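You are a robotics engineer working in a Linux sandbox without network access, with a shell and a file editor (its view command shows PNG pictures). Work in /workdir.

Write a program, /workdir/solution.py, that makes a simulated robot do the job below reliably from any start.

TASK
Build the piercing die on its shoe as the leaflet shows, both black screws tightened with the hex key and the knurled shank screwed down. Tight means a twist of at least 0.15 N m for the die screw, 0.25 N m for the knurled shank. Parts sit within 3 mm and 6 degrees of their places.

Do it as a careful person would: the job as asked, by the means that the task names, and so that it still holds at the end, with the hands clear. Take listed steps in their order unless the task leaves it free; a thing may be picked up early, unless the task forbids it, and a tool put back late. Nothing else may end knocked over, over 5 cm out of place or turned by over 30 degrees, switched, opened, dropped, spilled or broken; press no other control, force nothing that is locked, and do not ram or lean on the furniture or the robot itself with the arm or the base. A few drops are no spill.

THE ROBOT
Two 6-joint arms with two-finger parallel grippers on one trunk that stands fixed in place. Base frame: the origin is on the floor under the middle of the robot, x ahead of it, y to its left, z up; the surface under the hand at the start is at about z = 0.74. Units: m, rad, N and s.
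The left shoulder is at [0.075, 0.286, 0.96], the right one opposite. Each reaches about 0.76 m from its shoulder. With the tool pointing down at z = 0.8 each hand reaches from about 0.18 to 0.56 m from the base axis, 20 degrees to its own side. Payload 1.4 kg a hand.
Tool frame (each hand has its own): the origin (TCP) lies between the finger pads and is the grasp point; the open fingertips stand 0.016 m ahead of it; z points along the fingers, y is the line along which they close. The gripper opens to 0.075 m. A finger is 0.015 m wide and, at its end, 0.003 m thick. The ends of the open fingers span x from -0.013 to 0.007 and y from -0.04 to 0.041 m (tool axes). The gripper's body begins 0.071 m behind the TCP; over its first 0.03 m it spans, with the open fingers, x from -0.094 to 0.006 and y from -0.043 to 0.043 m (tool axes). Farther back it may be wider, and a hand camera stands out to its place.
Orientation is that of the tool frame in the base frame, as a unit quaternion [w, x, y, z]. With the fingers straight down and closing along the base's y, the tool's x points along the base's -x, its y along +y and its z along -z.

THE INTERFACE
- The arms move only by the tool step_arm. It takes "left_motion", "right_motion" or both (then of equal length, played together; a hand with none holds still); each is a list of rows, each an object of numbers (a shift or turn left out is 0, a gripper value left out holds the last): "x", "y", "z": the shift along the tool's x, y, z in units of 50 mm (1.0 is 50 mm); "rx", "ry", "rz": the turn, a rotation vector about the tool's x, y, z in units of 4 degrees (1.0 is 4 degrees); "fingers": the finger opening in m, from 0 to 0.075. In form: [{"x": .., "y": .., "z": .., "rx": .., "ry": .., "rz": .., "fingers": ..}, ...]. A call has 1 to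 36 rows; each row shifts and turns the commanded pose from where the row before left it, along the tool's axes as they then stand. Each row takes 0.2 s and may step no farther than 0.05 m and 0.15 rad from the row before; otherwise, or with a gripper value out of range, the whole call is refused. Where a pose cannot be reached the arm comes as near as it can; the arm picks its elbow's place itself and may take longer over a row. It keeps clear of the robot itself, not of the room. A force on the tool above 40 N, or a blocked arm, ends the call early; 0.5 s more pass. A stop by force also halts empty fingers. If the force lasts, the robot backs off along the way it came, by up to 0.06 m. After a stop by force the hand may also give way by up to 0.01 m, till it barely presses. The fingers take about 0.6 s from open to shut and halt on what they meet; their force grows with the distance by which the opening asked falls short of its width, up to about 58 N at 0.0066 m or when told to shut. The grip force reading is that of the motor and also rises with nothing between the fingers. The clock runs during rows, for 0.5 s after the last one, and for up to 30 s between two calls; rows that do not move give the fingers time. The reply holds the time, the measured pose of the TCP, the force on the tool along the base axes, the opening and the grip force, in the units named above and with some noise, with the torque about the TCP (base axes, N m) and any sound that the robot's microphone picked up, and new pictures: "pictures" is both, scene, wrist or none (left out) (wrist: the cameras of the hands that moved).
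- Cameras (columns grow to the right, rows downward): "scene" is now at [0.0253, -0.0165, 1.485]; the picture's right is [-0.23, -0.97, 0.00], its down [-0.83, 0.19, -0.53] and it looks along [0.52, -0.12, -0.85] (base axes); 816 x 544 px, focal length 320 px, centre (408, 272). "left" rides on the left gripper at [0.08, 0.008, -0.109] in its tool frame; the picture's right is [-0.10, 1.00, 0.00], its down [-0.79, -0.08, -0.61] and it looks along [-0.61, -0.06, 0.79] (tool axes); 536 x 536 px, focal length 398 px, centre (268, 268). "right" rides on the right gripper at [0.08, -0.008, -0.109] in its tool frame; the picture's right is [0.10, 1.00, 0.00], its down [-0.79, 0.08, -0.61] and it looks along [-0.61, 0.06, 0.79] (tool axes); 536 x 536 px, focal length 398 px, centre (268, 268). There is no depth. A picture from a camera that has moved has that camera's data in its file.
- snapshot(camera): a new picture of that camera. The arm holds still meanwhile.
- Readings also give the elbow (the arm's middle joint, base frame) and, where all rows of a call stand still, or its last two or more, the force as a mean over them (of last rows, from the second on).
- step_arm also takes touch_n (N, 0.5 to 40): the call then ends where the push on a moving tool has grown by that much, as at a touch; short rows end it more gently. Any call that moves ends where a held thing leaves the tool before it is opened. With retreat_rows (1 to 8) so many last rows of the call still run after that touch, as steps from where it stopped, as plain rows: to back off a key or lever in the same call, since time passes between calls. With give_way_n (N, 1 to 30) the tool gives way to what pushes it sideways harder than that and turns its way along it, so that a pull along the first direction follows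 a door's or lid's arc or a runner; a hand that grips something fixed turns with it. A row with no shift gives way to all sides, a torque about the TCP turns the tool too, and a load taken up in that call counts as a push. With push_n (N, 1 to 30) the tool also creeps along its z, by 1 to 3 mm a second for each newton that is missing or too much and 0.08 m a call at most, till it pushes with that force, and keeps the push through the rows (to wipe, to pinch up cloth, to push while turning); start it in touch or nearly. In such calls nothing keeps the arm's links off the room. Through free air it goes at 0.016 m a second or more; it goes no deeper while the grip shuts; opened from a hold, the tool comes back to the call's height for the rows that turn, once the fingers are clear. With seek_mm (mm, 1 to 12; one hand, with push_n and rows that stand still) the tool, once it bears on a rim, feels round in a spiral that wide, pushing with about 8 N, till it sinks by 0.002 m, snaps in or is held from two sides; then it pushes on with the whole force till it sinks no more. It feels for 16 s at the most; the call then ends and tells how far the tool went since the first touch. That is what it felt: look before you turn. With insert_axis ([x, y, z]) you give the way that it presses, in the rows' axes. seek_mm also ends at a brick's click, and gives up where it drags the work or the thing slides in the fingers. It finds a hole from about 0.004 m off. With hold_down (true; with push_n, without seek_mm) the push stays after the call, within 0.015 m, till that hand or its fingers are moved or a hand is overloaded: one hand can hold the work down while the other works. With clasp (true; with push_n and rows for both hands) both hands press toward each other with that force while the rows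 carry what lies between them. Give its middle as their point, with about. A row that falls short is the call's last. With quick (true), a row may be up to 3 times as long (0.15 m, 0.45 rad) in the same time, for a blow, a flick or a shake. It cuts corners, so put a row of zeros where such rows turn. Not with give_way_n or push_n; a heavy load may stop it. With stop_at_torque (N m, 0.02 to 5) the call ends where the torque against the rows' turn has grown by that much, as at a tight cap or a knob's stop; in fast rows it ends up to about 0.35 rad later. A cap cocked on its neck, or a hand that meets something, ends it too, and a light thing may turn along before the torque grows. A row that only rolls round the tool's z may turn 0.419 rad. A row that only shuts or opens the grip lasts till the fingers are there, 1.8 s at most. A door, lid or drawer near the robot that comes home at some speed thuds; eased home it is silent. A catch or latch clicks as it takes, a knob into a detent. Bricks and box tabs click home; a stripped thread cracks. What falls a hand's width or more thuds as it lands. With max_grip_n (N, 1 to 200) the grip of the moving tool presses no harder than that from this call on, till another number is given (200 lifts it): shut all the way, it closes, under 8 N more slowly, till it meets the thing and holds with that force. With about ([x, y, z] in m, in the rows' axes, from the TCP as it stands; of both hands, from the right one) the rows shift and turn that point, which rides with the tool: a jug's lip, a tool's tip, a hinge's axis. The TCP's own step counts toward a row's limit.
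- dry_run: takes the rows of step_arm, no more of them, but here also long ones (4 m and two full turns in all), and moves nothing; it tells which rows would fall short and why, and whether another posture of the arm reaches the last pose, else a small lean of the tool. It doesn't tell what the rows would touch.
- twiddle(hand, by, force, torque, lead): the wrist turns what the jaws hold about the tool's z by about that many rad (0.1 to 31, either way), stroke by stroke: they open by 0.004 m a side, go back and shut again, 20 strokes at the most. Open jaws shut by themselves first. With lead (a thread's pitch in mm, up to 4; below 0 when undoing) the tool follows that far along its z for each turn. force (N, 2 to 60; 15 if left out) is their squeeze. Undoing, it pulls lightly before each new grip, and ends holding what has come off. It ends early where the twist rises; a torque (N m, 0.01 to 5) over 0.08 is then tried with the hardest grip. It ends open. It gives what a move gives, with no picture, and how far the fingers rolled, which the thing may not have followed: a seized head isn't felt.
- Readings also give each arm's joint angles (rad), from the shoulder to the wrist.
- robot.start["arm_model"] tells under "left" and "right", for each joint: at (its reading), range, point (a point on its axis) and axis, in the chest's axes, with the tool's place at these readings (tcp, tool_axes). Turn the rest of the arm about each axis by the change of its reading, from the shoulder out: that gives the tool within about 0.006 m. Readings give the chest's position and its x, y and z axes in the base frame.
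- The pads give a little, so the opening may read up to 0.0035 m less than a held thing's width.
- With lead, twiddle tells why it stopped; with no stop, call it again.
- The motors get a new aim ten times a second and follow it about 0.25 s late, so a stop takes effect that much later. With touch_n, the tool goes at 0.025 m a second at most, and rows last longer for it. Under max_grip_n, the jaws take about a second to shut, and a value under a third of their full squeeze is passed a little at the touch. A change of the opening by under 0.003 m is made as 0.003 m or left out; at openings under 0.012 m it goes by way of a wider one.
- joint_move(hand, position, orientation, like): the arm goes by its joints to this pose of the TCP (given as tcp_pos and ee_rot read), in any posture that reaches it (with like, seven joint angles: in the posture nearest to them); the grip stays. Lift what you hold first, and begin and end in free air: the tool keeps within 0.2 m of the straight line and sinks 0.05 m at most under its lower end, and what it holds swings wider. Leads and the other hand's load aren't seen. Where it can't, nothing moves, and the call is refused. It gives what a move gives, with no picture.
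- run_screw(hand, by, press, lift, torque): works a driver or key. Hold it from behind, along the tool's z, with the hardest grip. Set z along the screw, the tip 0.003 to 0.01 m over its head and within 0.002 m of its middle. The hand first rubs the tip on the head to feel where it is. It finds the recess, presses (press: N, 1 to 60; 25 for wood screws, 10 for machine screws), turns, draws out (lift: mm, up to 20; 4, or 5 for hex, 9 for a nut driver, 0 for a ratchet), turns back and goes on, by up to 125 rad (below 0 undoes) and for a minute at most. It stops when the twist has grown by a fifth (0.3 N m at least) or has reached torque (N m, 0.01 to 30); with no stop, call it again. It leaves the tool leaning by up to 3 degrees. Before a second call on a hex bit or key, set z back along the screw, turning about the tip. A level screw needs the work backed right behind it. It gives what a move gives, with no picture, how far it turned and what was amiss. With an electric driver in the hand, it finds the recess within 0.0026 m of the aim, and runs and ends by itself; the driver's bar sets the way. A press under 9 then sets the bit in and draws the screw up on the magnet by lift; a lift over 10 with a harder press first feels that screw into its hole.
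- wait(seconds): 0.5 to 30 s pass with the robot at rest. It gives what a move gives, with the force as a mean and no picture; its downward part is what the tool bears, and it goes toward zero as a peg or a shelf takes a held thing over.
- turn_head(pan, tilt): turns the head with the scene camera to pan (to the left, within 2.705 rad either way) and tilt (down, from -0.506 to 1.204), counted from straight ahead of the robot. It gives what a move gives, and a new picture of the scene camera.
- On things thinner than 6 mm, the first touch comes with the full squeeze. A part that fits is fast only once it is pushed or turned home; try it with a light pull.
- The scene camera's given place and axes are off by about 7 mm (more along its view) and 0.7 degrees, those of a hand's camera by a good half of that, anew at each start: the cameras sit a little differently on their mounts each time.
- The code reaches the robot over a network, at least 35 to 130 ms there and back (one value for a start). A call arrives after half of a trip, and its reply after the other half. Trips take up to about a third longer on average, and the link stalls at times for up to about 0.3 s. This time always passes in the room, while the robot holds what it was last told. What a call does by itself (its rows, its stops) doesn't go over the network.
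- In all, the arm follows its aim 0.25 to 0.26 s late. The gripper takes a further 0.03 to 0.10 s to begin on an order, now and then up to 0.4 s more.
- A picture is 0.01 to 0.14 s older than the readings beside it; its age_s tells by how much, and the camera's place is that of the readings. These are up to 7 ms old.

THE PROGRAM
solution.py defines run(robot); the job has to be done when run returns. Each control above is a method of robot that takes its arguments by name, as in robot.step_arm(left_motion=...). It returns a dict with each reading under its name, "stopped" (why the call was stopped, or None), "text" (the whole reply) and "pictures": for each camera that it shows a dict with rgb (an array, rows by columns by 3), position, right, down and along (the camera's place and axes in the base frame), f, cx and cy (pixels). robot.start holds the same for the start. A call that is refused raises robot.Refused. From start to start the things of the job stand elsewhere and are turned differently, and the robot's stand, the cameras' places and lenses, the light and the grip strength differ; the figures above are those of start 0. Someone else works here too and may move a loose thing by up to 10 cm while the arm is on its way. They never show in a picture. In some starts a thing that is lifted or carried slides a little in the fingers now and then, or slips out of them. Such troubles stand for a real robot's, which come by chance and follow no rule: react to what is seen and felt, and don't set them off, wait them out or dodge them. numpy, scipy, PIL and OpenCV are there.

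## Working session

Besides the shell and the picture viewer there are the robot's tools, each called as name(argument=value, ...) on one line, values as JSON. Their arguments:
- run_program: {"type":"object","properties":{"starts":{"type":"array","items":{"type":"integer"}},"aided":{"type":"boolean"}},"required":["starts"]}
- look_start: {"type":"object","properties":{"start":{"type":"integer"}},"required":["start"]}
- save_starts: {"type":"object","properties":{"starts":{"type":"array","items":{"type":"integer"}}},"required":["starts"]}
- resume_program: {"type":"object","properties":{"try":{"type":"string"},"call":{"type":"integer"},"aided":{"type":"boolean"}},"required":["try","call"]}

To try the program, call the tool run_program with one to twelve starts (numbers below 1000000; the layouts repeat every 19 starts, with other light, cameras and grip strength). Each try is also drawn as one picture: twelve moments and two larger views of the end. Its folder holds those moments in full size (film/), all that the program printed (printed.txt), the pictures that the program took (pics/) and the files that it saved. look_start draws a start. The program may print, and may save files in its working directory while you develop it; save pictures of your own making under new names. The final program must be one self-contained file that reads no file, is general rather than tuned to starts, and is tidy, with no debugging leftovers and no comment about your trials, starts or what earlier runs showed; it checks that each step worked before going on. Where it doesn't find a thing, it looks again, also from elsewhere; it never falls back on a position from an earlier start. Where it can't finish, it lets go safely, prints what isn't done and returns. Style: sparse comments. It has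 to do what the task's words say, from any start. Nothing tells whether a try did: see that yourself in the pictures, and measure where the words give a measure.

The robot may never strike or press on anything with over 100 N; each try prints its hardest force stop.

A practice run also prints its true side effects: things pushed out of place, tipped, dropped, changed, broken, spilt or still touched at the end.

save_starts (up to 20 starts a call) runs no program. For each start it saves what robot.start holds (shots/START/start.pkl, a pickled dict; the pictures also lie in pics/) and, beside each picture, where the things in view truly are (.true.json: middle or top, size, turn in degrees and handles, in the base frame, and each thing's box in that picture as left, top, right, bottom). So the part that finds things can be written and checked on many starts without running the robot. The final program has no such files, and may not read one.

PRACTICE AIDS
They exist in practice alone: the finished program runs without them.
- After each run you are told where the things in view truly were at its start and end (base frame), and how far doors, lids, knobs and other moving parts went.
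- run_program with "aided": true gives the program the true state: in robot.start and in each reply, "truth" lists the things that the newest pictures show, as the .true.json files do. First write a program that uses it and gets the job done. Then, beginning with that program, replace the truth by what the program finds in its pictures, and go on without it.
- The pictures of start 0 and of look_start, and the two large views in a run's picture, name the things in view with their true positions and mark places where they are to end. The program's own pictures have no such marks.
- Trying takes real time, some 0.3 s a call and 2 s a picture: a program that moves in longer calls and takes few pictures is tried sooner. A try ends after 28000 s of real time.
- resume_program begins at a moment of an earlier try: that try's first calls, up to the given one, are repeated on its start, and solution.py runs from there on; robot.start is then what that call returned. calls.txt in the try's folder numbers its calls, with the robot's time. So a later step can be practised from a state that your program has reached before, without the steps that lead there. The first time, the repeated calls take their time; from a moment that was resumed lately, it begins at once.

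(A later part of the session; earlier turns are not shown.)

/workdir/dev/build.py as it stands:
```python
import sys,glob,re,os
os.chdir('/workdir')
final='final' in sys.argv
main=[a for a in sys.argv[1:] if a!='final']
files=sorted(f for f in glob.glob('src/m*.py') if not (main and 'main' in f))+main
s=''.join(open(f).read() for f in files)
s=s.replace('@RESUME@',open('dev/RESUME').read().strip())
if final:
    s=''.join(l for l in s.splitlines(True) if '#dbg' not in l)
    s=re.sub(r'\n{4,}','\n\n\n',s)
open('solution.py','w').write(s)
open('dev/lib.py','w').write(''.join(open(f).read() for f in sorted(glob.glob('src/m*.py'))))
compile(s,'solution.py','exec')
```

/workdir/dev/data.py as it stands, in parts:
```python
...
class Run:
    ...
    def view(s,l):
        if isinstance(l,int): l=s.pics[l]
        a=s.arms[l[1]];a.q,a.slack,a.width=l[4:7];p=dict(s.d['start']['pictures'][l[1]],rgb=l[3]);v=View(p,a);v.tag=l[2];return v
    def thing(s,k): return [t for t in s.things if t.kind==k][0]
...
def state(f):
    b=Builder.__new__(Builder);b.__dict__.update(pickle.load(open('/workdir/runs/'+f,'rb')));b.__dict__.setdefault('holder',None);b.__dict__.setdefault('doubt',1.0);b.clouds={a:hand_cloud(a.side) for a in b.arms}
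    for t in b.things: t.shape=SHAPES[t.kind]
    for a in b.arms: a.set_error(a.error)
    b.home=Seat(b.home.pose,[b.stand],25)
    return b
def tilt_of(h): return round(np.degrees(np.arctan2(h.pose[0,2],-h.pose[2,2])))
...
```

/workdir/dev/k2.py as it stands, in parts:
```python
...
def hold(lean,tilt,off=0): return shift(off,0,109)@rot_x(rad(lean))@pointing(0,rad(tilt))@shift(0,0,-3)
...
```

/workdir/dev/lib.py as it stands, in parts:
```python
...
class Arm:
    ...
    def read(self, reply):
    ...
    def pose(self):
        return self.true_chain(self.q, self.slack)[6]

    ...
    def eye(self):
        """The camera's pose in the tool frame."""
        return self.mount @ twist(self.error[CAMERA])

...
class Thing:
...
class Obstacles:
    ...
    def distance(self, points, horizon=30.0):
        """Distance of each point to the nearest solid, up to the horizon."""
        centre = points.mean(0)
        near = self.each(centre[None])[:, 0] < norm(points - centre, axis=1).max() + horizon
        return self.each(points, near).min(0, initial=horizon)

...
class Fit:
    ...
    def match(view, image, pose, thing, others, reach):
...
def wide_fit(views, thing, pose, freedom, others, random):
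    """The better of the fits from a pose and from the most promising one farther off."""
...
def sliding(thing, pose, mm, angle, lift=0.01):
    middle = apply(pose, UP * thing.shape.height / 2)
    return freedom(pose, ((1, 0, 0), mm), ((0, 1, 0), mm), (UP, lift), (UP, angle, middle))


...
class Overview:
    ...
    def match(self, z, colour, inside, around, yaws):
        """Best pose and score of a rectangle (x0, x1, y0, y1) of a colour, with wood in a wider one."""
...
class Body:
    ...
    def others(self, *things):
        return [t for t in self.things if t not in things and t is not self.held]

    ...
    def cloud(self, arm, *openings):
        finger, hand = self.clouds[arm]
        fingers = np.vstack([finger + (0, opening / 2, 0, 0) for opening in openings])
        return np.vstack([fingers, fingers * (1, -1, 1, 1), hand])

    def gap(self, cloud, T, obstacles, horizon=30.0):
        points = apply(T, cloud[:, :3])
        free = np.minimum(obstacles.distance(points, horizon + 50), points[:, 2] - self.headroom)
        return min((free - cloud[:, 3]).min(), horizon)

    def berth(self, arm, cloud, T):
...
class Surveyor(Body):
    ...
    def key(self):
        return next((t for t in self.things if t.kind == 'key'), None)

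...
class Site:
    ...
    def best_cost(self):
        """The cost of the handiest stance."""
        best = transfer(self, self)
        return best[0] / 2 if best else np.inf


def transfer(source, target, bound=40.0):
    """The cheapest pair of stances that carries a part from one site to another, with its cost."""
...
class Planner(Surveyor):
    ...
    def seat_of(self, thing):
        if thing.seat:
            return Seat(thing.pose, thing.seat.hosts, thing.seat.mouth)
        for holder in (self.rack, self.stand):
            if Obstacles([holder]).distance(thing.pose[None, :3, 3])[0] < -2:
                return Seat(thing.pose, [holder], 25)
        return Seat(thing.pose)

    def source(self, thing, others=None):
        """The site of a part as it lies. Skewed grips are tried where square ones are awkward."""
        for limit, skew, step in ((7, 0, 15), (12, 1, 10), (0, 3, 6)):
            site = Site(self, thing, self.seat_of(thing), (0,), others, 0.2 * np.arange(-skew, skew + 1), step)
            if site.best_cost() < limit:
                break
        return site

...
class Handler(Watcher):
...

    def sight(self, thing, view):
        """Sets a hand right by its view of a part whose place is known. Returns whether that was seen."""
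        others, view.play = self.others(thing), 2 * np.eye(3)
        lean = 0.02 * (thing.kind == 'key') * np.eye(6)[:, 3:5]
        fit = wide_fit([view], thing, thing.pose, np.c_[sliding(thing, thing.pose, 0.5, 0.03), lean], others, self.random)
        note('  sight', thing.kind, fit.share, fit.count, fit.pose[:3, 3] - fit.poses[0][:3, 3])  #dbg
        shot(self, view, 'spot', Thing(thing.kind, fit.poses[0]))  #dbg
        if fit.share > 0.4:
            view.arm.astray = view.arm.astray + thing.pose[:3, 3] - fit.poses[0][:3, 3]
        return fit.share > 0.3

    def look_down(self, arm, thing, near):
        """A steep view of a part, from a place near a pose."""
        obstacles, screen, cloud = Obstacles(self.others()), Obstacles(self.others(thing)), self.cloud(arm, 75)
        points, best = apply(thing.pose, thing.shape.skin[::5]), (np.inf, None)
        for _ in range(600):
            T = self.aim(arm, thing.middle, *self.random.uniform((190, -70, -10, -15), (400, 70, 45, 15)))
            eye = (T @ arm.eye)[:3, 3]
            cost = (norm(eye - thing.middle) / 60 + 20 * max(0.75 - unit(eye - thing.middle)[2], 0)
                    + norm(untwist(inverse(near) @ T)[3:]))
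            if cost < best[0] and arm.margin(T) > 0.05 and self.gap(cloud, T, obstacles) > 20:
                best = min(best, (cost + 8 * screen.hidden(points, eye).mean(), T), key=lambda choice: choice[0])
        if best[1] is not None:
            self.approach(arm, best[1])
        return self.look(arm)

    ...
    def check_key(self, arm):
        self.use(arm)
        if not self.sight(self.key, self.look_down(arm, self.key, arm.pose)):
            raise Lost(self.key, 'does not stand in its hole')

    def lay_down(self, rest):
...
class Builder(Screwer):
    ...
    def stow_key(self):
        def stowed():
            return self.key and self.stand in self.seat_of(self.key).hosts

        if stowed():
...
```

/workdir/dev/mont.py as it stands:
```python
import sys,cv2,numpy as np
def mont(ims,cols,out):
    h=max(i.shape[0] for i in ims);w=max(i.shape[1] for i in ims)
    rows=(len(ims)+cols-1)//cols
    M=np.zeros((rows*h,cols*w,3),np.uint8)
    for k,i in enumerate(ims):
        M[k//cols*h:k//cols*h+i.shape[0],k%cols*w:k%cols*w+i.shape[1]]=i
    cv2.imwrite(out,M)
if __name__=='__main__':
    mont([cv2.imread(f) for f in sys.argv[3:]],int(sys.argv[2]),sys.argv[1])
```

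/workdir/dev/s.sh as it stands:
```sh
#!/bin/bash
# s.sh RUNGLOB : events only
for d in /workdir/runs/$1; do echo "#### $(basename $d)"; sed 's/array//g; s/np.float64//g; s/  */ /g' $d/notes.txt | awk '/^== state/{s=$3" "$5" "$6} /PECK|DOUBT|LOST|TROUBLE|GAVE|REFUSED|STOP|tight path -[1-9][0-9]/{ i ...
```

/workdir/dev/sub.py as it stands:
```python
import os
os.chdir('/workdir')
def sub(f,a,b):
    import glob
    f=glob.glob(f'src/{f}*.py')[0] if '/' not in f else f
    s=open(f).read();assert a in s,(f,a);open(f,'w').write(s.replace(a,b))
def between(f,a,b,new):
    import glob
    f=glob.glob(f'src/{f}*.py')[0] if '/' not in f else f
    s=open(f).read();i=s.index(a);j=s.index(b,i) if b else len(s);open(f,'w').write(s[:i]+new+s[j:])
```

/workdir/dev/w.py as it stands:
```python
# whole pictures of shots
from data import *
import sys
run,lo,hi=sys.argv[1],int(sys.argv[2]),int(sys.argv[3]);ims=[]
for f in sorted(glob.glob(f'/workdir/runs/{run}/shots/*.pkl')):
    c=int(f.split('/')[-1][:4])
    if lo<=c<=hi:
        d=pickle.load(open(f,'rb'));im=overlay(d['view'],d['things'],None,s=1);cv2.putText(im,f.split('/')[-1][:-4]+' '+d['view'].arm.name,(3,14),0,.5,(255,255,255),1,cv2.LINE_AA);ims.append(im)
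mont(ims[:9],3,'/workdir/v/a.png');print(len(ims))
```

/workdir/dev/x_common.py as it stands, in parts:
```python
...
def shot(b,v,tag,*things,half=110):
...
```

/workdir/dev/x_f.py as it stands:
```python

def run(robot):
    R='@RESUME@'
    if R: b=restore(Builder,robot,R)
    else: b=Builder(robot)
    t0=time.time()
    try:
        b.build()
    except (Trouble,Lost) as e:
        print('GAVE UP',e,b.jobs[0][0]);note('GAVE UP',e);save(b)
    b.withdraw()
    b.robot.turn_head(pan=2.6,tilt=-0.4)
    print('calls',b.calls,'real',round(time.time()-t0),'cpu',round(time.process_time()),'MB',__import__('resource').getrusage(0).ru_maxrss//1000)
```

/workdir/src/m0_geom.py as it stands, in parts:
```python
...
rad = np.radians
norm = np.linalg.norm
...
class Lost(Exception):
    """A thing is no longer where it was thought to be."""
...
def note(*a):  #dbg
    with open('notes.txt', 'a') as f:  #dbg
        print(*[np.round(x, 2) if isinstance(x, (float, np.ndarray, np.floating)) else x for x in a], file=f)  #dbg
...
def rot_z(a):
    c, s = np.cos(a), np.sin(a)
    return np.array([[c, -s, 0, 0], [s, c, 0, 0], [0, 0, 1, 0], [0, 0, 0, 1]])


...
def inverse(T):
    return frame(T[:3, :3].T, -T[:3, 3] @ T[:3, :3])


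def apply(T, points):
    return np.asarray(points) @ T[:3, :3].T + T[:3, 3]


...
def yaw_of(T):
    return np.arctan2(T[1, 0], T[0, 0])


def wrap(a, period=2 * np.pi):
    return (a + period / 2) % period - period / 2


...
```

```bash
cd /workdir; python - <<'E'
import glob,re
for f in sorted(glob.glob('runs/05[1-9]*/notes.txt')+glob.glob('runs/06*/notes.txt')):
    L=open(f).read().splitlines()
    for i,l in enumerate(L):
        m=re.match(r'  sight (\w+) ([\d.]+) (\d+) ',l)
        if m and m[1] not in('left','right') and float(m[2])<.42:
            nx=[x for x in L[i+1:i+8] if re.match(r'  grip|TROUBLE|LOST|   blocked',x)]
            print(f[5:16],l[:60],'|',nx[0][:50] if nx else '')
E
grep -h -c "^  sight [a-z]* [01]\." runs/05[1-9]*/notes.txt runs/06*/notes.txt | paste -sd+ | bc
```

```text
051_start11   sight pin 0.08 40 [-1.02  0.54 -2.16] |   grip 8.4 10.0 [-2.29  3.5   0.69  0.2  -0.2  -0.
051_start12   sight bush 0.18 137 [-1.37  1.23 -5.95] |    blocked [-20.91  17.36 -49.28] [ 3.66  1.62 20.
053_start12   sight shank 0.22 205 [-1.1  -2.13 -5.61] | TROUBLE the shank lies otherwise than it seemed
053_start12   sight shank 0.23 126 [ 0.5  -1.88  3.96] | TROUBLE the shank lies otherwise than it seemed
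053_start12   sight shank 0.0 4 [0. 0. 0.] | TROUBLE the shank lies otherwise than it seemed
053_start12   sight shank 0.0 0 [0. 0. 0.] | TROUBLE the shank lies otherwise than it seemed
053_start17   sight screw 0.38 34 [-1.22  0.04 -2.36] |   grip 11.8 13.0 [-3.11  1.31 -0.45  0.02 -0.67  0
053_start2/   sight bush 0.0 0 [0. 0. 0.] |   grip 28.9 30.0 [-0.11  0.52  1.05  0.05  0.01  0
053_start7/   sight key 0.14 117 [-0.04 -0.26 -0.04] | LOST the key is not in its stand
057_start12   sight key 0.36 153 [0.49 3.08 0.41] |    blocked [-11.66  -3.55 -35.4 ] [ 0.52 -1.93 20.
057_start12   sight key 0.38 146 [0.33 2.89 0.44] |    blocked [-14.94   3.62 -37.28] [ 1.03 -3.86 20.
057_start12   sight key 0.37 146 [-0.41  3.66  0.32] |    blocked [-15.89   3.06 -37.05] [ 1.03 -3.86 20.
057_start12   sight key 0.32 152 [0.51 2.34 0.43] |    blocked [-15.6    3.56 -37.03] [ 1.03 -3.86 20.
057_start21   sight bush 0.0 0 [0. 0. 0.] |   grip 28.9 30.0 [-1.21  0.29  1.11 -0.1   0.49 -0
059_start32   sight key 0.19 99 [ 2.83 -0.94  3.2 ] | LOST the key does not stand in its hole
059_start49   sight key 0.25 67 [ 0.3   0.5  -0.25] | LOST the key does not stand in its hole
059_start49   sight key 0.37 123 [ 1.19 -3.55  0.47] |   grip 0.0 6.75 [-1.05 -1.01  0.35 -0.09  0.04  0.
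059_start49   sight key 0.4 123 [-0.41  1.76  0.08] |   grip 0.0 6.75 [ 0.63  1.08 -0.46  0.06  0.1  -0.
059_start49   sight key 0.36 133 [0.9  3.24 0.34] |   grip 0.0 6.75 [-1.51 -1.41 -0.37  0.09  0.05  0.
059_start49   sight key 0.31 127 [0.86 0.84 1.06] |   grip 0.0 6.75 [-1.5  -0.74  0.33  0.09  0.06 -0.
059_start49   sight key 0.36 129 [-1.39 -0.07  0.62] |   grip 0.0 6.75 [ 0.78 -0.19  0.05  0.17  0.13 -0.
062_start78   sight bush 0.0 0 [0. 0. 0.] |   grip 28.9 30.0 [-0.31 -0.06 -0.33 -0.02  0.16 -0
062_start86   sight pin 0.09 70 [ 0.71 -0.15  1.51] |   grip 0.0 10.0 [-1.96  0.79  0.12 -0.29  0.02 -0.
062_start88   sight bush 0.26 182 [-3.5  -7.03 -6.32] |   grip 0.0 30.0 [-0.41  0.07  0.67 -0.03  0.05  0.
062_start88   sight key 0.31 131 [ 0.88 -1.49  1.62] |    blocked [ -4.38   9.33 -19.05] [ 0.  0. 10.] [-
062_start88   sight key 0.24 99 [-3.03 -0.99  1.66] |    blocked [ -5.41  10.05 -19.21] [ 0.  0. 10.] [ 
062_start90   sight punch 0.0 0 [0. 0. 0.] |   grip 12.5 14.0 [ 0.4  -0.71  0.03 -0.03  0.14  0bash: bc: command not found
```

```bash
cd /workdir; python - <<'E'
import glob,re,numpy as np
K=[];P=[]
for f in sorted(glob.glob('runs/05[7-9]*/notes.txt')+glob.glob('runs/06*/notes.txt')):
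    for l in open(f):
        m=re.match(r'  sight (\w+) ([\d.]+) (\d+) ',l)
        if m and m[1] not in('left','right'): (K if m[1]=='key' else P).append((float(m[2]),int(m[3]),f[5:16],m[1]))
print(len(K),sorted(K)[:32]);print(len(P),[p for p in sorted(P) if p[1]>10][:14])
E
```

```text
216 [(0.19, 99, '059_start32', 'key'), (0.24, 99, '062_start88', 'key'), (0.25, 67, '059_start49', 'key'), (0.31, 127, '059_start49', 'key'), (0.31, 131, '062_start88', 'key'), (0.32, 152, '057_start12', 'key'), (0.36, 129, '059_start49', 'key'), (0.36, 133, '059_start49', 'key'), (0.36, 153, '057_start12', 'key'), (0.37, 123, '059_start49', 'key'), (0.37, 146, '057_start12', 'key'), (0.38, 146, '057_start12', 'key'), (0.4, 123, '059_start49', 'key'), (0.43, 84, '062_start88', 'key'), (0.46, 153, '057_start12', 'key'), (0.49, 125, '059_start31', 'key'), (0.51, 152, '057_start12', 'key'), (0.59, 154, '062_start88', 'key'), (0.68, 77, '059_start31', 'key'), (0.7, 145, '057_start12', 'key'), (0.78, 145, '057_start12', 'key'), (0.78, 156, '060_start38', 'key'), (0.79, 96, '058_start12', 'key'), (0.8, 114, '057_start21', 'key'), (0.82, 90, '059_start24', 'key'), (0.82, 96, '057_start7/', 'key'), (0.82, 125, '060_start32', 'key'), (0.83, 83, '059_start28', 'key'), (0.83, 89, '058_start12', 'key'), (0.83, 93, '059_start28', 'key'), (0.84, 141, '057_start12', 'key'), (0.84, 143, '062_start88', 'key')]
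87 [(0.09, 70, '062_start86', 'pin'), (0.26, 182, '062_start88', 'bush'), (0.44, 18, '057_start33', 'punch'), (0.53, 119, '059_start23', 'bush'), (0.53, 123, '062_start86', 'spring'), (0.53, 182, '062_start88', 'bush'), (0.54, 182, '057_start12', 'bush'), (0.56, 116, '057_start27', 'spring'), (0.57, 67, '057_start48', 'pin'), (0.57, 87, '060_start53', 'spring'), (0.58, 182, '059_start31', 'bush'), (0.59, 123, '062_start80', 'spring'), (0.59, 132, '059_start32', 'button'), (0.61, 80, '057_start48', 'pin')]
```

```bash
cd /workdir && PYTHONPATH=dev python - <<'E'
from sub import *
between('m8_', '    def sight(self, thing, view):', '    def look_down(', '''    def sight(self, thing, view):
        """Sets a hand right by its view of a part whose place is known. The key may lean and turn in its hole."""
        in_hole, view.play = thing.kind == 'key' and thing.pose[2, 2] > 0.9, 2 * np.eye(3)
        ways = np.c_[sliding(thing, thing.pose, 0.5, 0.03), in_hole * np.diag([0, 0, 0, 0.02, 0.02, 0.07])[:, 3:]]
        fit = wide_fit([view], thing, thing.pose, ways, self.others(thing), self.random)
        note('  sight', thing.kind, fit.share, fit.count, fit.pose[:3, 3] - fit.poses[0][:3, 3], np.degrees(yaw_of(inverse(thing.pose) @ fit.pose)))  #dbg
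        shot(self, view, 'spot', Thing(thing.kind, fit.poses[0]))  #dbg
        if fit.count > 50 and fit.share < (0.55 if in_hole else 0.3):
            raise Lost(thing, 'is not where it was')
        if fit.share > 0.4:
            view.arm.astray = view.arm.astray + thing.pose[:3, 3] - fit.poses[0][:3, 3]
            thing.pose = thing.pose @ rot_z(in_hole * yaw_of(inverse(thing.pose) @ fit.pose))

''')
sub('m8_', '''        if not self.sight(self.key, self.look_down(arm, self.key, arm.pose)):
            raise Lost(self.key, 'does not stand in its hole')
''', '''        self.sight(self.key, self.look_down(arm, self.key, arm.pose))
''')
sub('m9_build', '''            return self.key and self.stand in self.seat_of(self.key).hosts
''', '''            return (self.key and self.stand in self.seat_of(self.key).hosts
                    and abs(wrap(yaw_of(self.key.pose) - yaw_of(self.home.pose), np.pi)) < rad(27))
''')
sub('m5_', '''        points = apply(T, cloud[:, :3])
        free = np.minimum(obstacles.distance(points, horizon + 50), points[:, 2] - self.headroom)
        return min((free - cloud[:, 3]).min(), horizon)
''', '''        """The room around some spheres. Under the headroom, where unknown things may stand, it counts as small."""
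        points, radii = apply(T, cloud[:, :3]), cloud[:, 3]
        height = (points[:, 2] - radii).min()
        return min((obstacles.distance(points, horizon + 50) - radii).min(), height, max(height - self.headroom, 4), horizon)
''')
E
grep -n "self.gap(" src/*.py | cut -c1-170; grep -n "sight(" src/*.py | cut -c1-140
```

```text
src/m5_body.py:121:            return min(self.gap(cloud, T, obstacles, 45), self.berth(arm, cloud, T), apart(arm.skeleton(T), neighbour) / 2)
src/m6_survey.py:34:                if T[0, 3] > 200 and arm.margin(T) > 0.1 and self.gap(cloud, T, obstacles, 60) > 25:
src/m6_survey.py:96:                if arm.margin(T) > 0.05 and self.gap(cloud, T, obstacles) > 15:
src/m8_hands.py:19:                    and self.gap(cloud, T, everything) > 20 and apart(observer.skeleton(T), neighbour) > 45):
src/m8_hands.py:217:            if cost < best[0] and arm.margin(T) > 0.05 and self.gap(cloud, T, obstacles) > 20:
src/m8_hands.py:235:                 if min(self.gap(cloud, hover, Obstacles(self.others())), self.berth(arm, cloud, hover)) > 5]
src/m8b_screw.py:63:                if margin > 0.02 and self.gap(self.cloud(arm, 75), tool, obstacles) > 5:
src/m8b_screw.py:82:            return min(0.3, arm.margin(shift(z=stance.rise) @ tools[-1]), *(self.gap(cloud, T, obstacles) / 25 for T in tools))
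src/m8_hands.py:195:    def sight(self, thing, view):
src/m8_hands.py:358:        self.sight(self.key, self.look_down(arm, self.key, arm.pose))
```

```bash
cd /workdir && PYTHONPATH=dev python - <<'E'
from sub import *
sub('m8_', "        if fit.count > 50 and fit.share < (0.55 if in_hole else 0.3):\n", "        if fit.share < (0.55 if in_hole else 0.3 * (fit.count > 50)):\n")
E
python dev/build.py dev/x_common.py dev/x_f.py; cd dev; export OMP_NUM_THREADS=1 OPENBLAS_NUM_THREADS=1; python w.py 062_start80 1587 1605; grep -n -B8 -A3 "DOUBT" ../runs/062_start8[06]/notes.txt | grep -v "wide\|host" | cut -c1-220
```

```text
4
```

View /workdir/v/a.png

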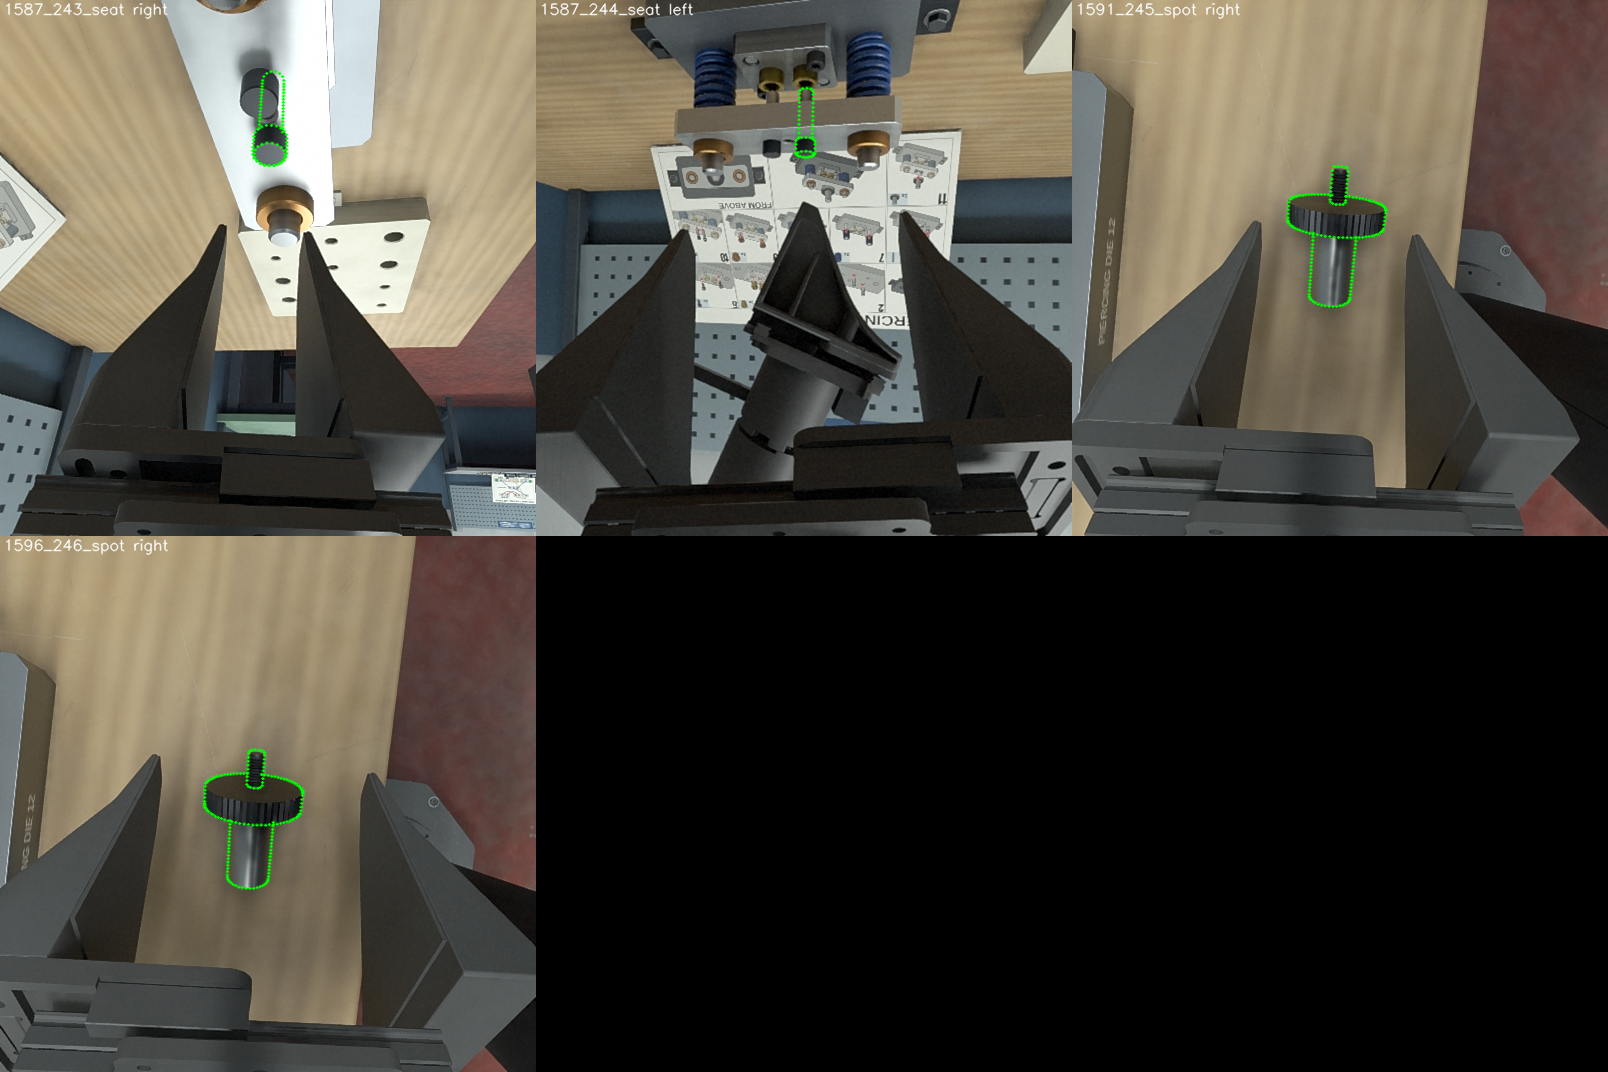

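run_program(starts=[98,102,103,104,112,111,101,106], aided=true)

```text
start 98: the program ran to its end; ended at 1979 s after 1406 calls; force stops 0; side effects: none; picture: runs/063_start98/film.png
truly, at the start (base frame, m): guide pillar middle [0.443, 0.22, 0.801], turned -90.0 degrees; dowel pin middle [0.214, -0.033, 0.757], turned 19.0 degrees; die button middle [0.27, 0.173, 0.752], turned 64.0 degrees; die spring middle [0.275, -0.344, 0.765], turned 85.0 degrees; guide bush middle [0.586, -0.533, 0.753], turned -84.0 degrees; punch middle [0.564, -0.084, 0.764], turned 45.0 degrees; guide pillar middle [0.443, 0.17, 0.801], turned -90.0 degrees; dowel pin middle [0.381, 0.31, 0.757], turned 160.0 degrees; die button middle [0.482, -0.001, 0.752], turned -92.0 degrees; die spring middle [0.339, -0.284, 0.765], turned -128.0 degrees; guide bush middle [0.527, -0.191, 0.753], turned -89.0 degrees; punch middle [0.564, -0.021, 0.764], turned 122.0 degrees; die block middle [0.297, -0.119, 0.748], turned 11.0 degrees; punch plate middle [0.38, -0.488, 0.749], turned 91.0 degrees; die screw middle [0.441, 0.336, 0.745], turned 40.0 degrees; die screw middle [0.516, -0.066, 0.745], turned -145.0 degrees
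truly, at the end (base frame, m): guide pillar middle [0.409, -0.168, 0.8], turned -77.0 degrees; dowel pin middle [0.39, -0.133, 0.762], turned 123.0 degrees; guide bush middle [0.407, -0.051, 0.829], turned -21.0 degrees; guide pillar middle [0.407, -0.052, 0.8], turned -89.0 degrees; guide bush middle [0.409, -0.168, 0.829], turned 84.0 degrees; die block middle [0.408, -0.11, 0.773], turned 90.0 degrees; punch plate middle [0.408, -0.11, 0.824], turned -89.0 degrees; die screw middle [0.39, -0.087, 0.774], turned 170.0 degrees; knurled shank middle [0.408, -0.11, 0.859], turned 171.0 degrees
calls 1405 real 1401 cpu 147 MB 417

start 102: the program ran to its end; ended at 2451 s after 1752 calls; force stops 0; side effects: none; picture: runs/063_start102/film.png
truly, at the start (base frame, m): guide pillar middle [0.493, 0.22, 0.801], turned -90.0 degrees; dowel pin middle [0.679, 0.254, 0.757], turned 27.0 degrees; die button middle [0.355, -0.011, 0.752], turned 60.0 degrees; die spring middle [0.543, -0.247, 0.765], turned 82.0 degrees; guide bush middle [0.648, -0.454, 0.753], turned 148.0 degrees; punch middle [0.592, 0.055, 0.764], turned 88.0 degrees; guide pillar middle [0.493, 0.17, 0.801], turned -90.0 degrees; dowel pin middle [0.675, 0.124, 0.757], turned -64.0 degrees; die button middle [0.302, -0.008, 0.752], turned -31.0 degrees; guide bush middle [0.475, -0.432, 0.753], turned 7.0 degrees; punch middle [0.55, -0.174, 0.764], turned 139.0 degrees; die block middle [0.322, -0.142, 0.748], turned -55.0 degrees; punch plate middle [0.342, -0.385, 0.749], turned -119.0 degrees; die screw middle [0.314, 0.245, 0.745], turned -135.0 degrees; die screw middle [0.555, 0.02, 0.745], turned 98.0 degrees; knurled shank middle [0.509, 0.327, 0.759], turned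 -160.0 degrees
truly, at the end (base frame, m): guide bush middle [0.457, -0.052, 0.83], turned -65.0 degrees; die block middle [0.458, -0.109, 0.773], turned 90.0 degrees; punch plate middle [0.458, -0.109, 0.824], turned 92.0 degrees; die screw middle [0.44, -0.087, 0.774], turned 96.0 degrees; knurled shank middle [0.458, -0.109, 0.859], turned 165.0 degrees
calls 1751 real 1714 cpu 149 MB 402

start 103: the program ran to its end; ended at 2491 s after 1866 calls; force stops 0; side effects: none; picture: runs/063_start103/film.png
truly, at the start (base frame, m): guide pillar middle [0.493, 0.32, 0.801], turned -90.0 degrees; dowel pin middle [0.578, 0.173, 0.757], turned -164.0 degrees; die button middle [0.311, 0.144, 0.752], turned 121.0 degrees; die spring middle [0.607, -0.239, 0.765], turned 77.0 degrees; guide bush middle [0.518, -0.176, 0.753], turned -167.0 degrees; guide pillar middle [0.493, 0.27, 0.801], turned -90.0 degrees; dowel pin middle [0.329, 0.372, 0.757], turned 111.0 degrees; die button middle [0.54, 0.021, 0.752], turned 141.0 degrees; die spring middle [0.589, -0.068, 0.765], turned 35.0 degrees; guide bush middle [0.616, -0.126, 0.753], turned 105.0 degrees; punch middle [0.446, -0.161, 0.764], turned 142.0 degrees; die block middle [0.35, -0.155, 0.748], turned 166.0 degrees; punch plate middle [0.458, -0.31, 0.749], turned 104.0 degrees; die screw middle [0.285, 0.324, 0.745], turned -95.0 degrees; die screw middle [0.286, 0.267, 0.745], turned 93.0 degrees; knurled shank middle [0.612, 0.056, 0.759], turned -55.0 degrees
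truly, at the end (base frame, m): guide pillar middle [0.457, 0.048, 0.8], turned -76.0 degrees; guide bush middle [0.46, -0.068, 0.83], turned -126.0 degrees; guide pillar middle [0.459, -0.068, 0.8], turned -78.0 degrees; die spring middle [0.457, 0.048, 0.79], turned 54.0 degrees; guide bush middle [0.456, 0.048, 0.83], turned 141.0 degrees; punch middle [0.458, -0.022, 0.819], turned -3.0 degrees; die block middle [0.458, -0.009, 0.773], turned -90.0 degrees; punch plate middle [0.458, -0.01, 0.824], turned -88.0 degrees; knurled shank middle [0.458, -0.01, 0.859], turned 87.0 degrees
calls 1865 real 1792 cpu 152 MB 396

start 104: the program ran to its end; ended at 2742 s after 1932 calls; force stops 0; side effects: none; picture: runs/063_start104/film.png
truly, at the start (base frame, m): dowel pin middle [0.374, 0.264, 0.757], turned -3.0 degrees; die button middle [0.644, 0.185, 0.752], turned -153.0 degrees; die spring middle [0.403, -0.169, 0.765], turned -81.0 degrees; guide bush middle [0.622, -0.156, 0.753], turned 146.0 degrees; punch middle [0.447, -0.055, 0.764], turned -115.0 degrees; guide pillar middle [0.543, 0.22, 0.801], turned -90.0 degrees; dowel pin middle [0.435, 0.019, 0.757], turned 126.0 degrees; die button middle [0.582, 0.346, 0.752], turned -170.0 degrees; die spring middle [0.568, -0.197, 0.765], turned 87.0 degrees; guide bush middle [0.36, -0.431, 0.753], turned -146.0 degrees; punch middle [0.623, -0.08, 0.764], turned 107.0 degrees; die block middle [0.604, -0.339, 0.748], turned -143.0 degrees; punch plate middle [0.379, -0.271, 0.749], turned 11.0 degrees; die screw middle [0.557, 0.079, 0.745], turned 174.0 degrees; die screw middle [0.36, 0.341, 0.745], turned -32.0 degrees; knurled shank middle [0.319, -0.039, 0.759], turned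 80.0 degrees
truly, at the end (base frame, m): punch middle [0.508, -0.072, 0.819], turned -121.0 degrees; die block middle [0.508, -0.06, 0.773], turned -90.0 degrees; punch plate middle [0.508, -0.06, 0.824], turned 92.0 degrees; die screw middle [0.49, -0.037, 0.774], turned -177.0 degrees; knurled shank middle [0.508, -0.06, 0.859], turned -171.0 degrees
calls 1931 real 1921 cpu 150 MB 391

start 112: the program ran to its end; ended at 2154 s after 1666 calls; force stops 0; side effects: none; picture: runs/063_start112/film.png
truly, at the start (base frame, m): guide pillar middle [0.443, 0.32, 0.801], turned -90.0 degrees; dowel pin middle [0.485, 0.111, 0.757], turned -111.0 degrees; die button middle [0.286, 0.103, 0.752], turned -28.0 degrees; die spring middle [0.463, -0.236, 0.765], turned 155.0 degrees; guide bush middle [0.48, -0.153, 0.753], turned -156.0 degrees; punch middle [0.516, 0.076, 0.764], turned -36.0 degrees; guide pillar middle [0.443, 0.27, 0.801], turned -90.0 degrees; dowel pin middle [0.497, 0.407, 0.757], turned 25.0 degrees; die button middle [0.498, -0.104, 0.752], turned 169.0 degrees; die spring middle [0.352, -0.351, 0.765], turned 60.0 degrees; guide bush middle [0.6, -0.342, 0.753], turned 10.0 degrees; punch middle [0.605, 0.302, 0.764], turned -117.0 degrees; die block middle [0.296, 0.037, 0.748], turned 175.0 degrees; punch plate middle [0.288, -0.123, 0.749], turned -88.0 degrees; die screw middle [0.22, 0.09, 0.745], turned -163.0 degrees; die screw middle [0.336, 0.109, 0.745], turned -66.0 degrees
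truly, at the end (base frame, m): guide pillar middle [0.408, 0.048, 0.8], turned -116.0 degrees; die spring middle [0.408, -0.068, 0.79], turned -172.0 degrees; guide bush middle [0.408, -0.068, 0.829], turned 41.0 degrees; guide pillar middle [0.408, -0.068, 0.8], turned -75.0 degrees; guide bush middle [0.637, -0.372, 0.754], turned 122.0 degrees; die block middle [0.408, -0.009, 0.773], turned -90.0 degrees; punch plate middle [0.408, -0.01, 0.824], turned -90.0 degrees; die screw middle [0.426, -0.033, 0.774], turned -166.0 degrees
GAVE UP no bush is within reach fit a bush
calls 1665 real 1581 cpu 140 MB 389

start 111: the program ran to its end; ended at 2735 s after 1847 calls; force stops 0; side effects: none; picture: runs/063_start111/film.png
truly, at the start (base frame, m): guide pillar middle [0.393, 0.52, 0.801], turned -90.0 degrees; dowel pin middle [0.289, 0.346, 0.757], turned 101.0 degrees; die button middle [0.442, 0.257, 0.752], turned 6.0 degrees; die spring middle [0.498, 0.075, 0.765], turned -119.0 degrees; guide bush middle [0.407, -0.101, 0.753], turned -162.0 degrees; punch middle [0.506, 0.312, 0.764], turned 8.0 degrees; guide pillar middle [0.393, 0.47, 0.801], turned -90.0 degrees; die spring middle [0.34, -0.136, 0.765], turned 28.0 degrees; guide bush middle [0.402, -0.034, 0.753], turned -63.0 degrees; punch middle [0.431, 0.518, 0.764], turned 52.0 degrees; die block middle [0.481, 0.16, 0.748], turned 54.0 degrees; punch plate middle [0.246, 0.025, 0.749], turned -158.0 degrees; die screw middle [0.415, 0.356, 0.745], turned -21.0 degrees; knurled shank middle [0.213, 0.401, 0.759], turned 79.0 degrees; red hex key middle [0.468, -0.19, 0.805], turned -90.0 degrees; leaflet middle [0.664, 0.273, 0.873], turned -94.0 degrees
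truly, at the end (base frame, m): guide pillar middle [0.357, 0.248, 0.8], turned 45.0 degrees; guide bush middle [0.356, 0.248, 0.83], turned -126.0 degrees; guide pillar middle [0.358, 0.132, 0.8], turned -150.0 degrees; guide bush middle [0.358, 0.132, 0.829], turned -51.0 degrees; die block middle [0.358, 0.19, 0.773], turned 90.0 degrees; punch plate middle [0.357, 0.19, 0.824], turned 91.0 degrees; knurled shank middle [0.357, 0.19, 0.859], turned -161.0 degrees
calls 1846 real 1901 cpu 205 MB 405

start 101: the program ran to its end; ended at 558 s after 386 calls; force stops 0; side effects: none; picture: runs/063_start101/film.png
truly, at the start (base frame, m): guide pillar middle [0.543, 0.27, 0.801], turned -90.0 degrees; dowel pin middle [0.603, 0.152, 0.757], turned 38.0 degrees; die button middle [0.339, 0.273, 0.752], turned -14.0 degrees; die spring middle [0.474, -0.257, 0.765], turned -132.0 degrees; guide bush middle [0.628, -0.336, 0.753], turned 16.0 degrees; punch middle [0.405, 0.367, 0.764], turned -26.0 degrees; guide pillar middle [0.543, 0.22, 0.801], turned -90.0 degrees; dowel pin middle [0.429, 0.021, 0.757], turned 0.0 degrees; die button middle [0.73, 0.242, 0.752], turned 157.0 degrees; die spring middle [0.609, -0.072, 0.765], turned -179.0 degrees; guide bush middle [0.415, -0.262, 0.753], turned 161.0 degrees; punch middle [0.541, -0.199, 0.764], turned 98.0 degrees; die block middle [0.629, 0.057, 0.748], turned -148.0 degrees; punch plate middle [0.466, -0.541, 0.749], turned -8.0 degrees; die screw middle [0.334, 0.219, 0.745], turned -16.0 degrees; die screw middle [0.346, 0.116, 0.745], turned 129.0 degrees
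truly, at the end (base frame, m): dowel pin middle [0.526, -0.037, 0.763], turned 22.0 degrees; die button middle [0.508, -0.072, 0.778], turned -133.0 degrees; die spring middle [0.474, -0.257, 0.765], turned -132.0 degrees; guide bush middle [0.628, -0.336, 0.753], turned 16.0 degrees; dowel pin middle [0.49, -0.083, 0.762], turned -12.0 degrees; die spring middle [0.609, -0.072, 0.765], turned -179.0 degrees; punch middle [0.541, -0.199, 0.764], turned 98.0 degrees; die block middle [0.508, -0.06, 0.773], turned -90.0 degrees; punch plate middle [0.466, -0.541, 0.749], turned -8.0 degrees
GAVE UP no button is within reach fit a button
calls 385 real 364 cpu 50 MB 392

start 106: the program ran to its end; ended at 2490 s after 1806 calls; force stops 0; side effects: none; picture: runs/063_start106/film.png
truly, at the start (base frame, m): guide pillar middle [0.493, 0.02, 0.801], turned -90.0 degrees; dowel pin middle [0.47, -0.145, 0.745], turned 91.0 degrees; die button middle [0.592, -0.227, 0.752], turned -157.0 degrees; die spring middle [0.593, -0.31, 0.765], turned -51.0 degrees; guide bush middle [0.563, -0.41, 0.753], turned 141.0 degrees; punch middle [0.268, -0.139, 0.764], turned -49.0 degrees; guide pillar middle [0.493, -0.03, 0.801], turned -90.0 degrees; dowel pin middle [0.273, 0.0, 0.757], turned 141.0 degrees; die button middle [0.393, -0.187, 0.752], turned 148.0 degrees; die spring middle [0.371, -0.68, 0.765], turned -109.0 degrees; guide bush middle [0.343, -0.433, 0.753], turned -73.0 degrees; punch middle [0.297, -0.04, 0.764], turned 120.0 degrees; die block middle [0.565, -0.508, 0.748], turned 109.0 degrees; punch plate middle [0.391, -0.557, 0.749], turned 34.0 degrees; die screw middle [0.33, -0.108, 0.745], turned -119.0 degrees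; die screw middle [0.548, -0.163, 0.745], turned 70.0 degrees
truly, at the end (base frame, m): guide pillar middle [0.457, -0.252, 0.8], turned -167.0 degrees; die spring middle [0.457, -0.252, 0.79], turned -98.0 degrees; guide bush middle [0.456, -0.252, 0.83], turned -8.0 degrees; punch middle [0.457, -0.298, 0.819], turned -4.0 degrees; die block middle [0.458, -0.31, 0.773], turned 90.0 degrees; punch plate middle [0.457, -0.31, 0.824], turned -89.0 degrees; die screw middle [0.44, -0.287, 0.774], turned 98.0 degrees; knurled shank middle [0.457, -0.31, 0.859], turned -163.0 degrees
calls 1805 real 1782 cpu 193 MB 382
```

```bash
cd /workdir; dev/s.sh '063*' 2>&1 | head -60; tail -45 runs/063_start101/notes.txt | grep -v "wide\|host" | cut -c1-200; echo; tail -50 runs/063_start112/notes.txt | grep -v "wide\|host" | cut -c1-200
```

```text
#### 063_start101
[254 a block] LOST block is not where it was;
[383 a button] GAVE UP no button is within reach;
#### 063_start102
[354 a screw] TROUBLE screw lies otherwise than it seemed;
[458  ] TROUBLE key has slipped in the fingers;+
[1364 a plate]  STOP right stopped in row 3 (right hand): held th; LOST plate slipped out of the fingers;
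#### 063_start103
[784  ] TROUBLE key has slipped in the fingers;
[1678 a shank] LOST shank did not come between the fingers;
#### 063_start104
[272 a button] LOST button is not where it was;
[346 a button]++
[416 a screw]  STOP right None [('right hand out of reach, appro;  STOP right None [('right hand out of reach, appro;
[847  ] TROUBLE key has slipped in the fingers;+
[1849 the shank]  STOP left None [('left hand out of reach, approac;
#### 063_start106
[204 a pin] DOUBT;
[276 a block]  STOP right stopped in row 5 (right hand): held th; LOST block slipped out of the fingers;
[425 a screw]+
[845  ] TROUBLE key has slipped in the fingers;+
[1265  ]+
#### 063_start111
[239 a block]  STOP left stopped in row 4 (left hand): held thin; LOST block slipped out of the fingers; LOST block is not where it was;
[877  ]  STOP right None [('right hand out of reach, appro; TROUBLE key has slipped in the fingers;
[1120  ]  STOP right None [('right hand out of reach, appro;
#### 063_start112
[716  ] TROUBLE a screw does not get tight;
[1433 a spring]  STOP right stopped in row 5 (right hand): held th; LOST spring slipped out of the fingers;
[1600 a bush]  STOP right stopped in row 4 (right hand): held th; LOST bush slipped out of the fingers; GAVE UP no bush is within reach;
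#### 063_start98
[395 a screw]  STOP right stopped in row 13 (right hand): held t; LOST screw slipped out of the fingers;
   miss [ 0.49 -0.48 -1.34]
   down -5.98 -1 [-6.78  2.59] F [-4.7  4.4 -3. ] -3.8
  inspect block 0.75 388 [ 0.3  -0.01  0.15] -0.04 [0.75, 0.3, 0.3, 0.27, 0.31] (array([3.48, 5.74, 0.  ]), -90.0, 0)
== state 338 fit a button
button plan left 0.91 2.06 tilt 32 [-4.56  0.   32.12] drop 6 [338.76 269.13  12.5 ] to [504.42 -78.24  25.  ]
  spot button q 2.34 1.0 share 0.6 124 [4. 2. 0.] [-0.23 -0.01  0.12 -0.34]
   miss [ 0.67  0.34 -0.01]
  grip 17.7 19.0 [-0.36  0.4   0.65 -0.05  0.1  -0.14]
  vantages 100 [(322, -138, 14)] barred 0
   track 2 0.6 110 [ 1.49 -1.11  1.14] arm [ 1.23 -0.55  0.03] [0.73 0.34 0.47]
   miss [ 1.08 -0.61  0.99]
   miss [-1.63  0.79 -2.35]
   miss [-0.34  0.2  -2.14]
   down 1.4 -1 [ 2.06 -1.06] F [ 0.3 -0.4  1.7] 0.8
  DEPTH 0.52 0.21 0.51 0.4 [-0.8   0.88  0.58]
   track 2 0.51 73 [-1.53  2.06  1.74] arm [ 1.28 -0.16  0.82] [0.45 0.35 0.37]
  foot [ 0.77 -0.25 -7.47]
  inspect button 0.56 150 [ 0.5  -0.12 -0.34] -0.02 [0.56, 0.37, 0.39, 0.28, 0.22] (array([3.58, 6.24, 0.5 ]), -133.0, 0)
== state 383 fit a button
GAVE UP no button is within reach
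== state 383 

   track 2 0.82 288 [-0.44  0.93 -1.1 ] arm [-0.37  0.72 -1.45] [0.56 0.57 0.43]
   miss [ 0.34 -0.84 -0.21]
   down -0.45 -1 [-0.86  0.96] F [-1.6  2.  -2.3] -2.2
   track 2 0.73 241 [ 0.49 -0.72  1.97] arm [0.1  0.12 0.49] [0.28 0.31 0.29]
  centre [ 0.23 -0.14  1.83]
  inspect plate 0.73 363 [-0.25 -0.1   0.87] 0.16 [0.73, 0.74, 0.34, 0.32, 0.32, 0.34] (array([-1.22, -9.65,  0.  ]), -90.0, 0)
== state 1564 fit a bush
bush plan right 0.44 1.78 tilt 0 [ 1.5  0.  33. ] drop 6 [ 486.48 -139.14   13.5 ] to [411.37 -57.31  75.  ]
  spot bush q 2.34 1.0 share 0.59 150 [0.  1.5 0. ] [-0.15 -0.18 -0.36  0.15]
   miss [0.58 0.19 0.16]
  grip 28.8 30.0 [ 0.23  0.15  1.11  0.11 -0.1  -0.13]
  vantages 100 [(317, 79, 13)] barred 0
   track 2 0.63 150 [-1.75  0.06 -0.76] arm [-1.74  0.1  -1.09] [0.42 0.34 0.45]
   miss [-0.15  0.33  0.5 ]
   down -0.15 -1 [-1.9   0.54] F [-0.2  1.3  1.3] 0.2
  inspect bush 0.76 168 [ 0.22 -0.17  0.87] -0.16 [0.76, 0.77, 0.31, 0.36, 0.25, 0.22] (array([ -3.37, -10.69,   0.5 ]), 41.0, 0)
== state 1600 fit a bush
bush plan right 0.91 1.79 tilt 24 [-3.1   0.   34.66] drop 6 [ 611.02 -324.6    13.5 ] to [407.07  58.61  75.  ]
  spot bush q 2.18 1.0 share 0.55 166 [-2. -1.  0.] [0.49 0.11 0.04 0.46]
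   miss [-0.08 -0.06 -0.41]
  grip 27.0 30.0 [-0.29 -0.19 -0.23  0.3   0.15  0.11]
  STOP right stopped in row 4 (right hand): the held thing left the tool; the commanded pose is now the measured one [] [6.7 0.2 1.3] 0.0
LOST the bush slipped out of the fingers
  lag right [-3.32 -6.11 -2.73] [1.73 1.25 2.19] None
  lag right [ 3.78 -2.87  1.93] [ 2.32 -0.72  1.59] None
sweep 66 11 6 0
  part bush [ 650.25 -352.79   13.5 ] 180 2.06 2361 7.96
GAVE UP no bush is within reach
== state 1662 
```

```bash
cd /workdir/dev; export OMP_NUM_THREADS=1 OPENBLAS_NUM_THREADS=1; cat map.py | head -40; cat > h3.py <<'E'
from data import *
import sys
b=state(sys.argv[1]);kind=sys.argv[2]
for t in b.things: print(t.kind,t.firm,t.middle,round(np.degrees(np.arccos(t.pose[2,2]))))
for t in [t for t in b.things if t.kind==kind and not t.firm]:
    print('---',t.middle,[norm((t.middle-a.base)[:2]) for a in b.arms])
    for name,o in (('all',None),('firm',[x for x in b.things if x.firm]),('none',[b.things[0]])):
        s=b.source(t,o);r=transfer(s,s);print(name,s.best_cost(),r and (r[1].arm.name,tilt_of(r[1].hold),r[1].hold.pose[:3,3],r[1].skew),[np.isfinite(x).sum() for x in s.strain.values()])
E
python h3.py 063_start101/state383.pkl button; python h3.py 063_start112/state1662.pkl bush
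```

```text
from data import *
import sys
ims=[]
for n in sys.argv[1:]:
    b=fresh(int(n)) if n.isdigit() else state(n)
    im=np.full((620,1250,3),255,np.uint8);y0=b.bench[:,1].max()+25
    px=lambda P:np.c_[y0-P[:,1],760-P[:,0]].astype(np.int32)
    cv2.polylines(im,[px(b.bench)],True,(0,100,200))
    for t in b.things:
        for s in t.shape.solids: cv2.polylines(im,[cv2.convexHull(px(apply(t.pose,s.vertices)))],True,(0,0,0) if t.firm else (200,0,0))
        cv2.putText(im,t.kind[:6],tuple(px(t.middle[None])[0].tolist()),0,.45,(0,0,255))
    for a in b.arms:
        for r in (485,670): cv2.circle(im,tuple(px(a.base[None])[0].tolist()),r,(0,180,0))
    cv2.putText(im,str(n),(5,20),0,.7,(0,0,0));ims.append(im)
cv2.imwrite('/workdir/v/a.png',np.vstack(ims))
trunk True [  0.   0. 400.] 0
shoe True [504.52 -65.74  12.5 ] 0
rack True [487.6  214.21  12.5 ] 0
key False [ 609.37 -448.17   62.67] 0
leaflet True [710.99 -75.45 132.22] 0
stand True [ 608.84 -448.64    9.29] 0
plate False [ 455.95 -547.26    9.  ] 0
shank False [433.67 136.72  40.5 ] 0
spring False [ 468.18 -263.37   25.  ] 0
bush False [ 410.17 -267.32   13.5 ] 0
bush False [ 618.2  -342.76   13.5 ] 0
button False [731.24 233.64  12.5 ] 180
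button True [504.42 -78.24  37.5 ] 0
pillar False [541.6  213.65  61.  ] 0
pillar False [542.61 263.64  61.  ] 0
punch False [ 534.51 -204.4    23.5 ] 0
pin True [522.71 -42.89  22.5 ] 0
punch False [406.08 363.17  23.5 ] 0
screw False [344.36 112.65   6.13] 81
pin True [486.33 -88.59  22.5 ] 0
screw False [334.   215.81   6.13] 81
block True [504.82 -65.75  33.15] 0
spring False [604.19 -80.06  25.  ] 0
--- [731.24 233.64  12.5 ] [np.float64(674.5123710462053), np.float64(857.516135890838)]
all 3.111932025208678 ('left', -128, array([ 7.74,  0.  , -1.95]), np.float64(0.0)) [np.int64(320), np.int64(0)]
firm 3.111932025208678 ('left', -128, array([ 7.74,  0.  , -1.95]), np.float64(0.0)) [np.int64(320), np.int64(0)]
none 2.74651566380742 ('left', -128, array([ 7.74,  0.  , -1.95]), np.float64(0.0)) [np.int64(320), np.int64(0)]
trunk True [  0.   0. 400.] 0
shoe True [409.22   0.65  12.5 ] 0
rack True [380.28 279.93  12.5 ] 0/workdir/dev/h3.py:4: RuntimeWarning: invalid value encountered in arccos
  for t in b.things: print(t.kind,t.firm,t.middle,round(np.degrees(np.arccos(t.pose[2,2]))))
Traceback (most recent call last):
  File "/workdir/dev/h3.py", line 4, in <module>
    for t in b.things: print(t.kind,t.firm,t.middle,round(np.degrees(np.arccos(t.pose[2,2]))))
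                                                    ~~~~~^^^^^^^^^^^^^^^^^^^^^^^^^^^^^^^^^^^^
ValueError: cannot convert float NaN to integer
```

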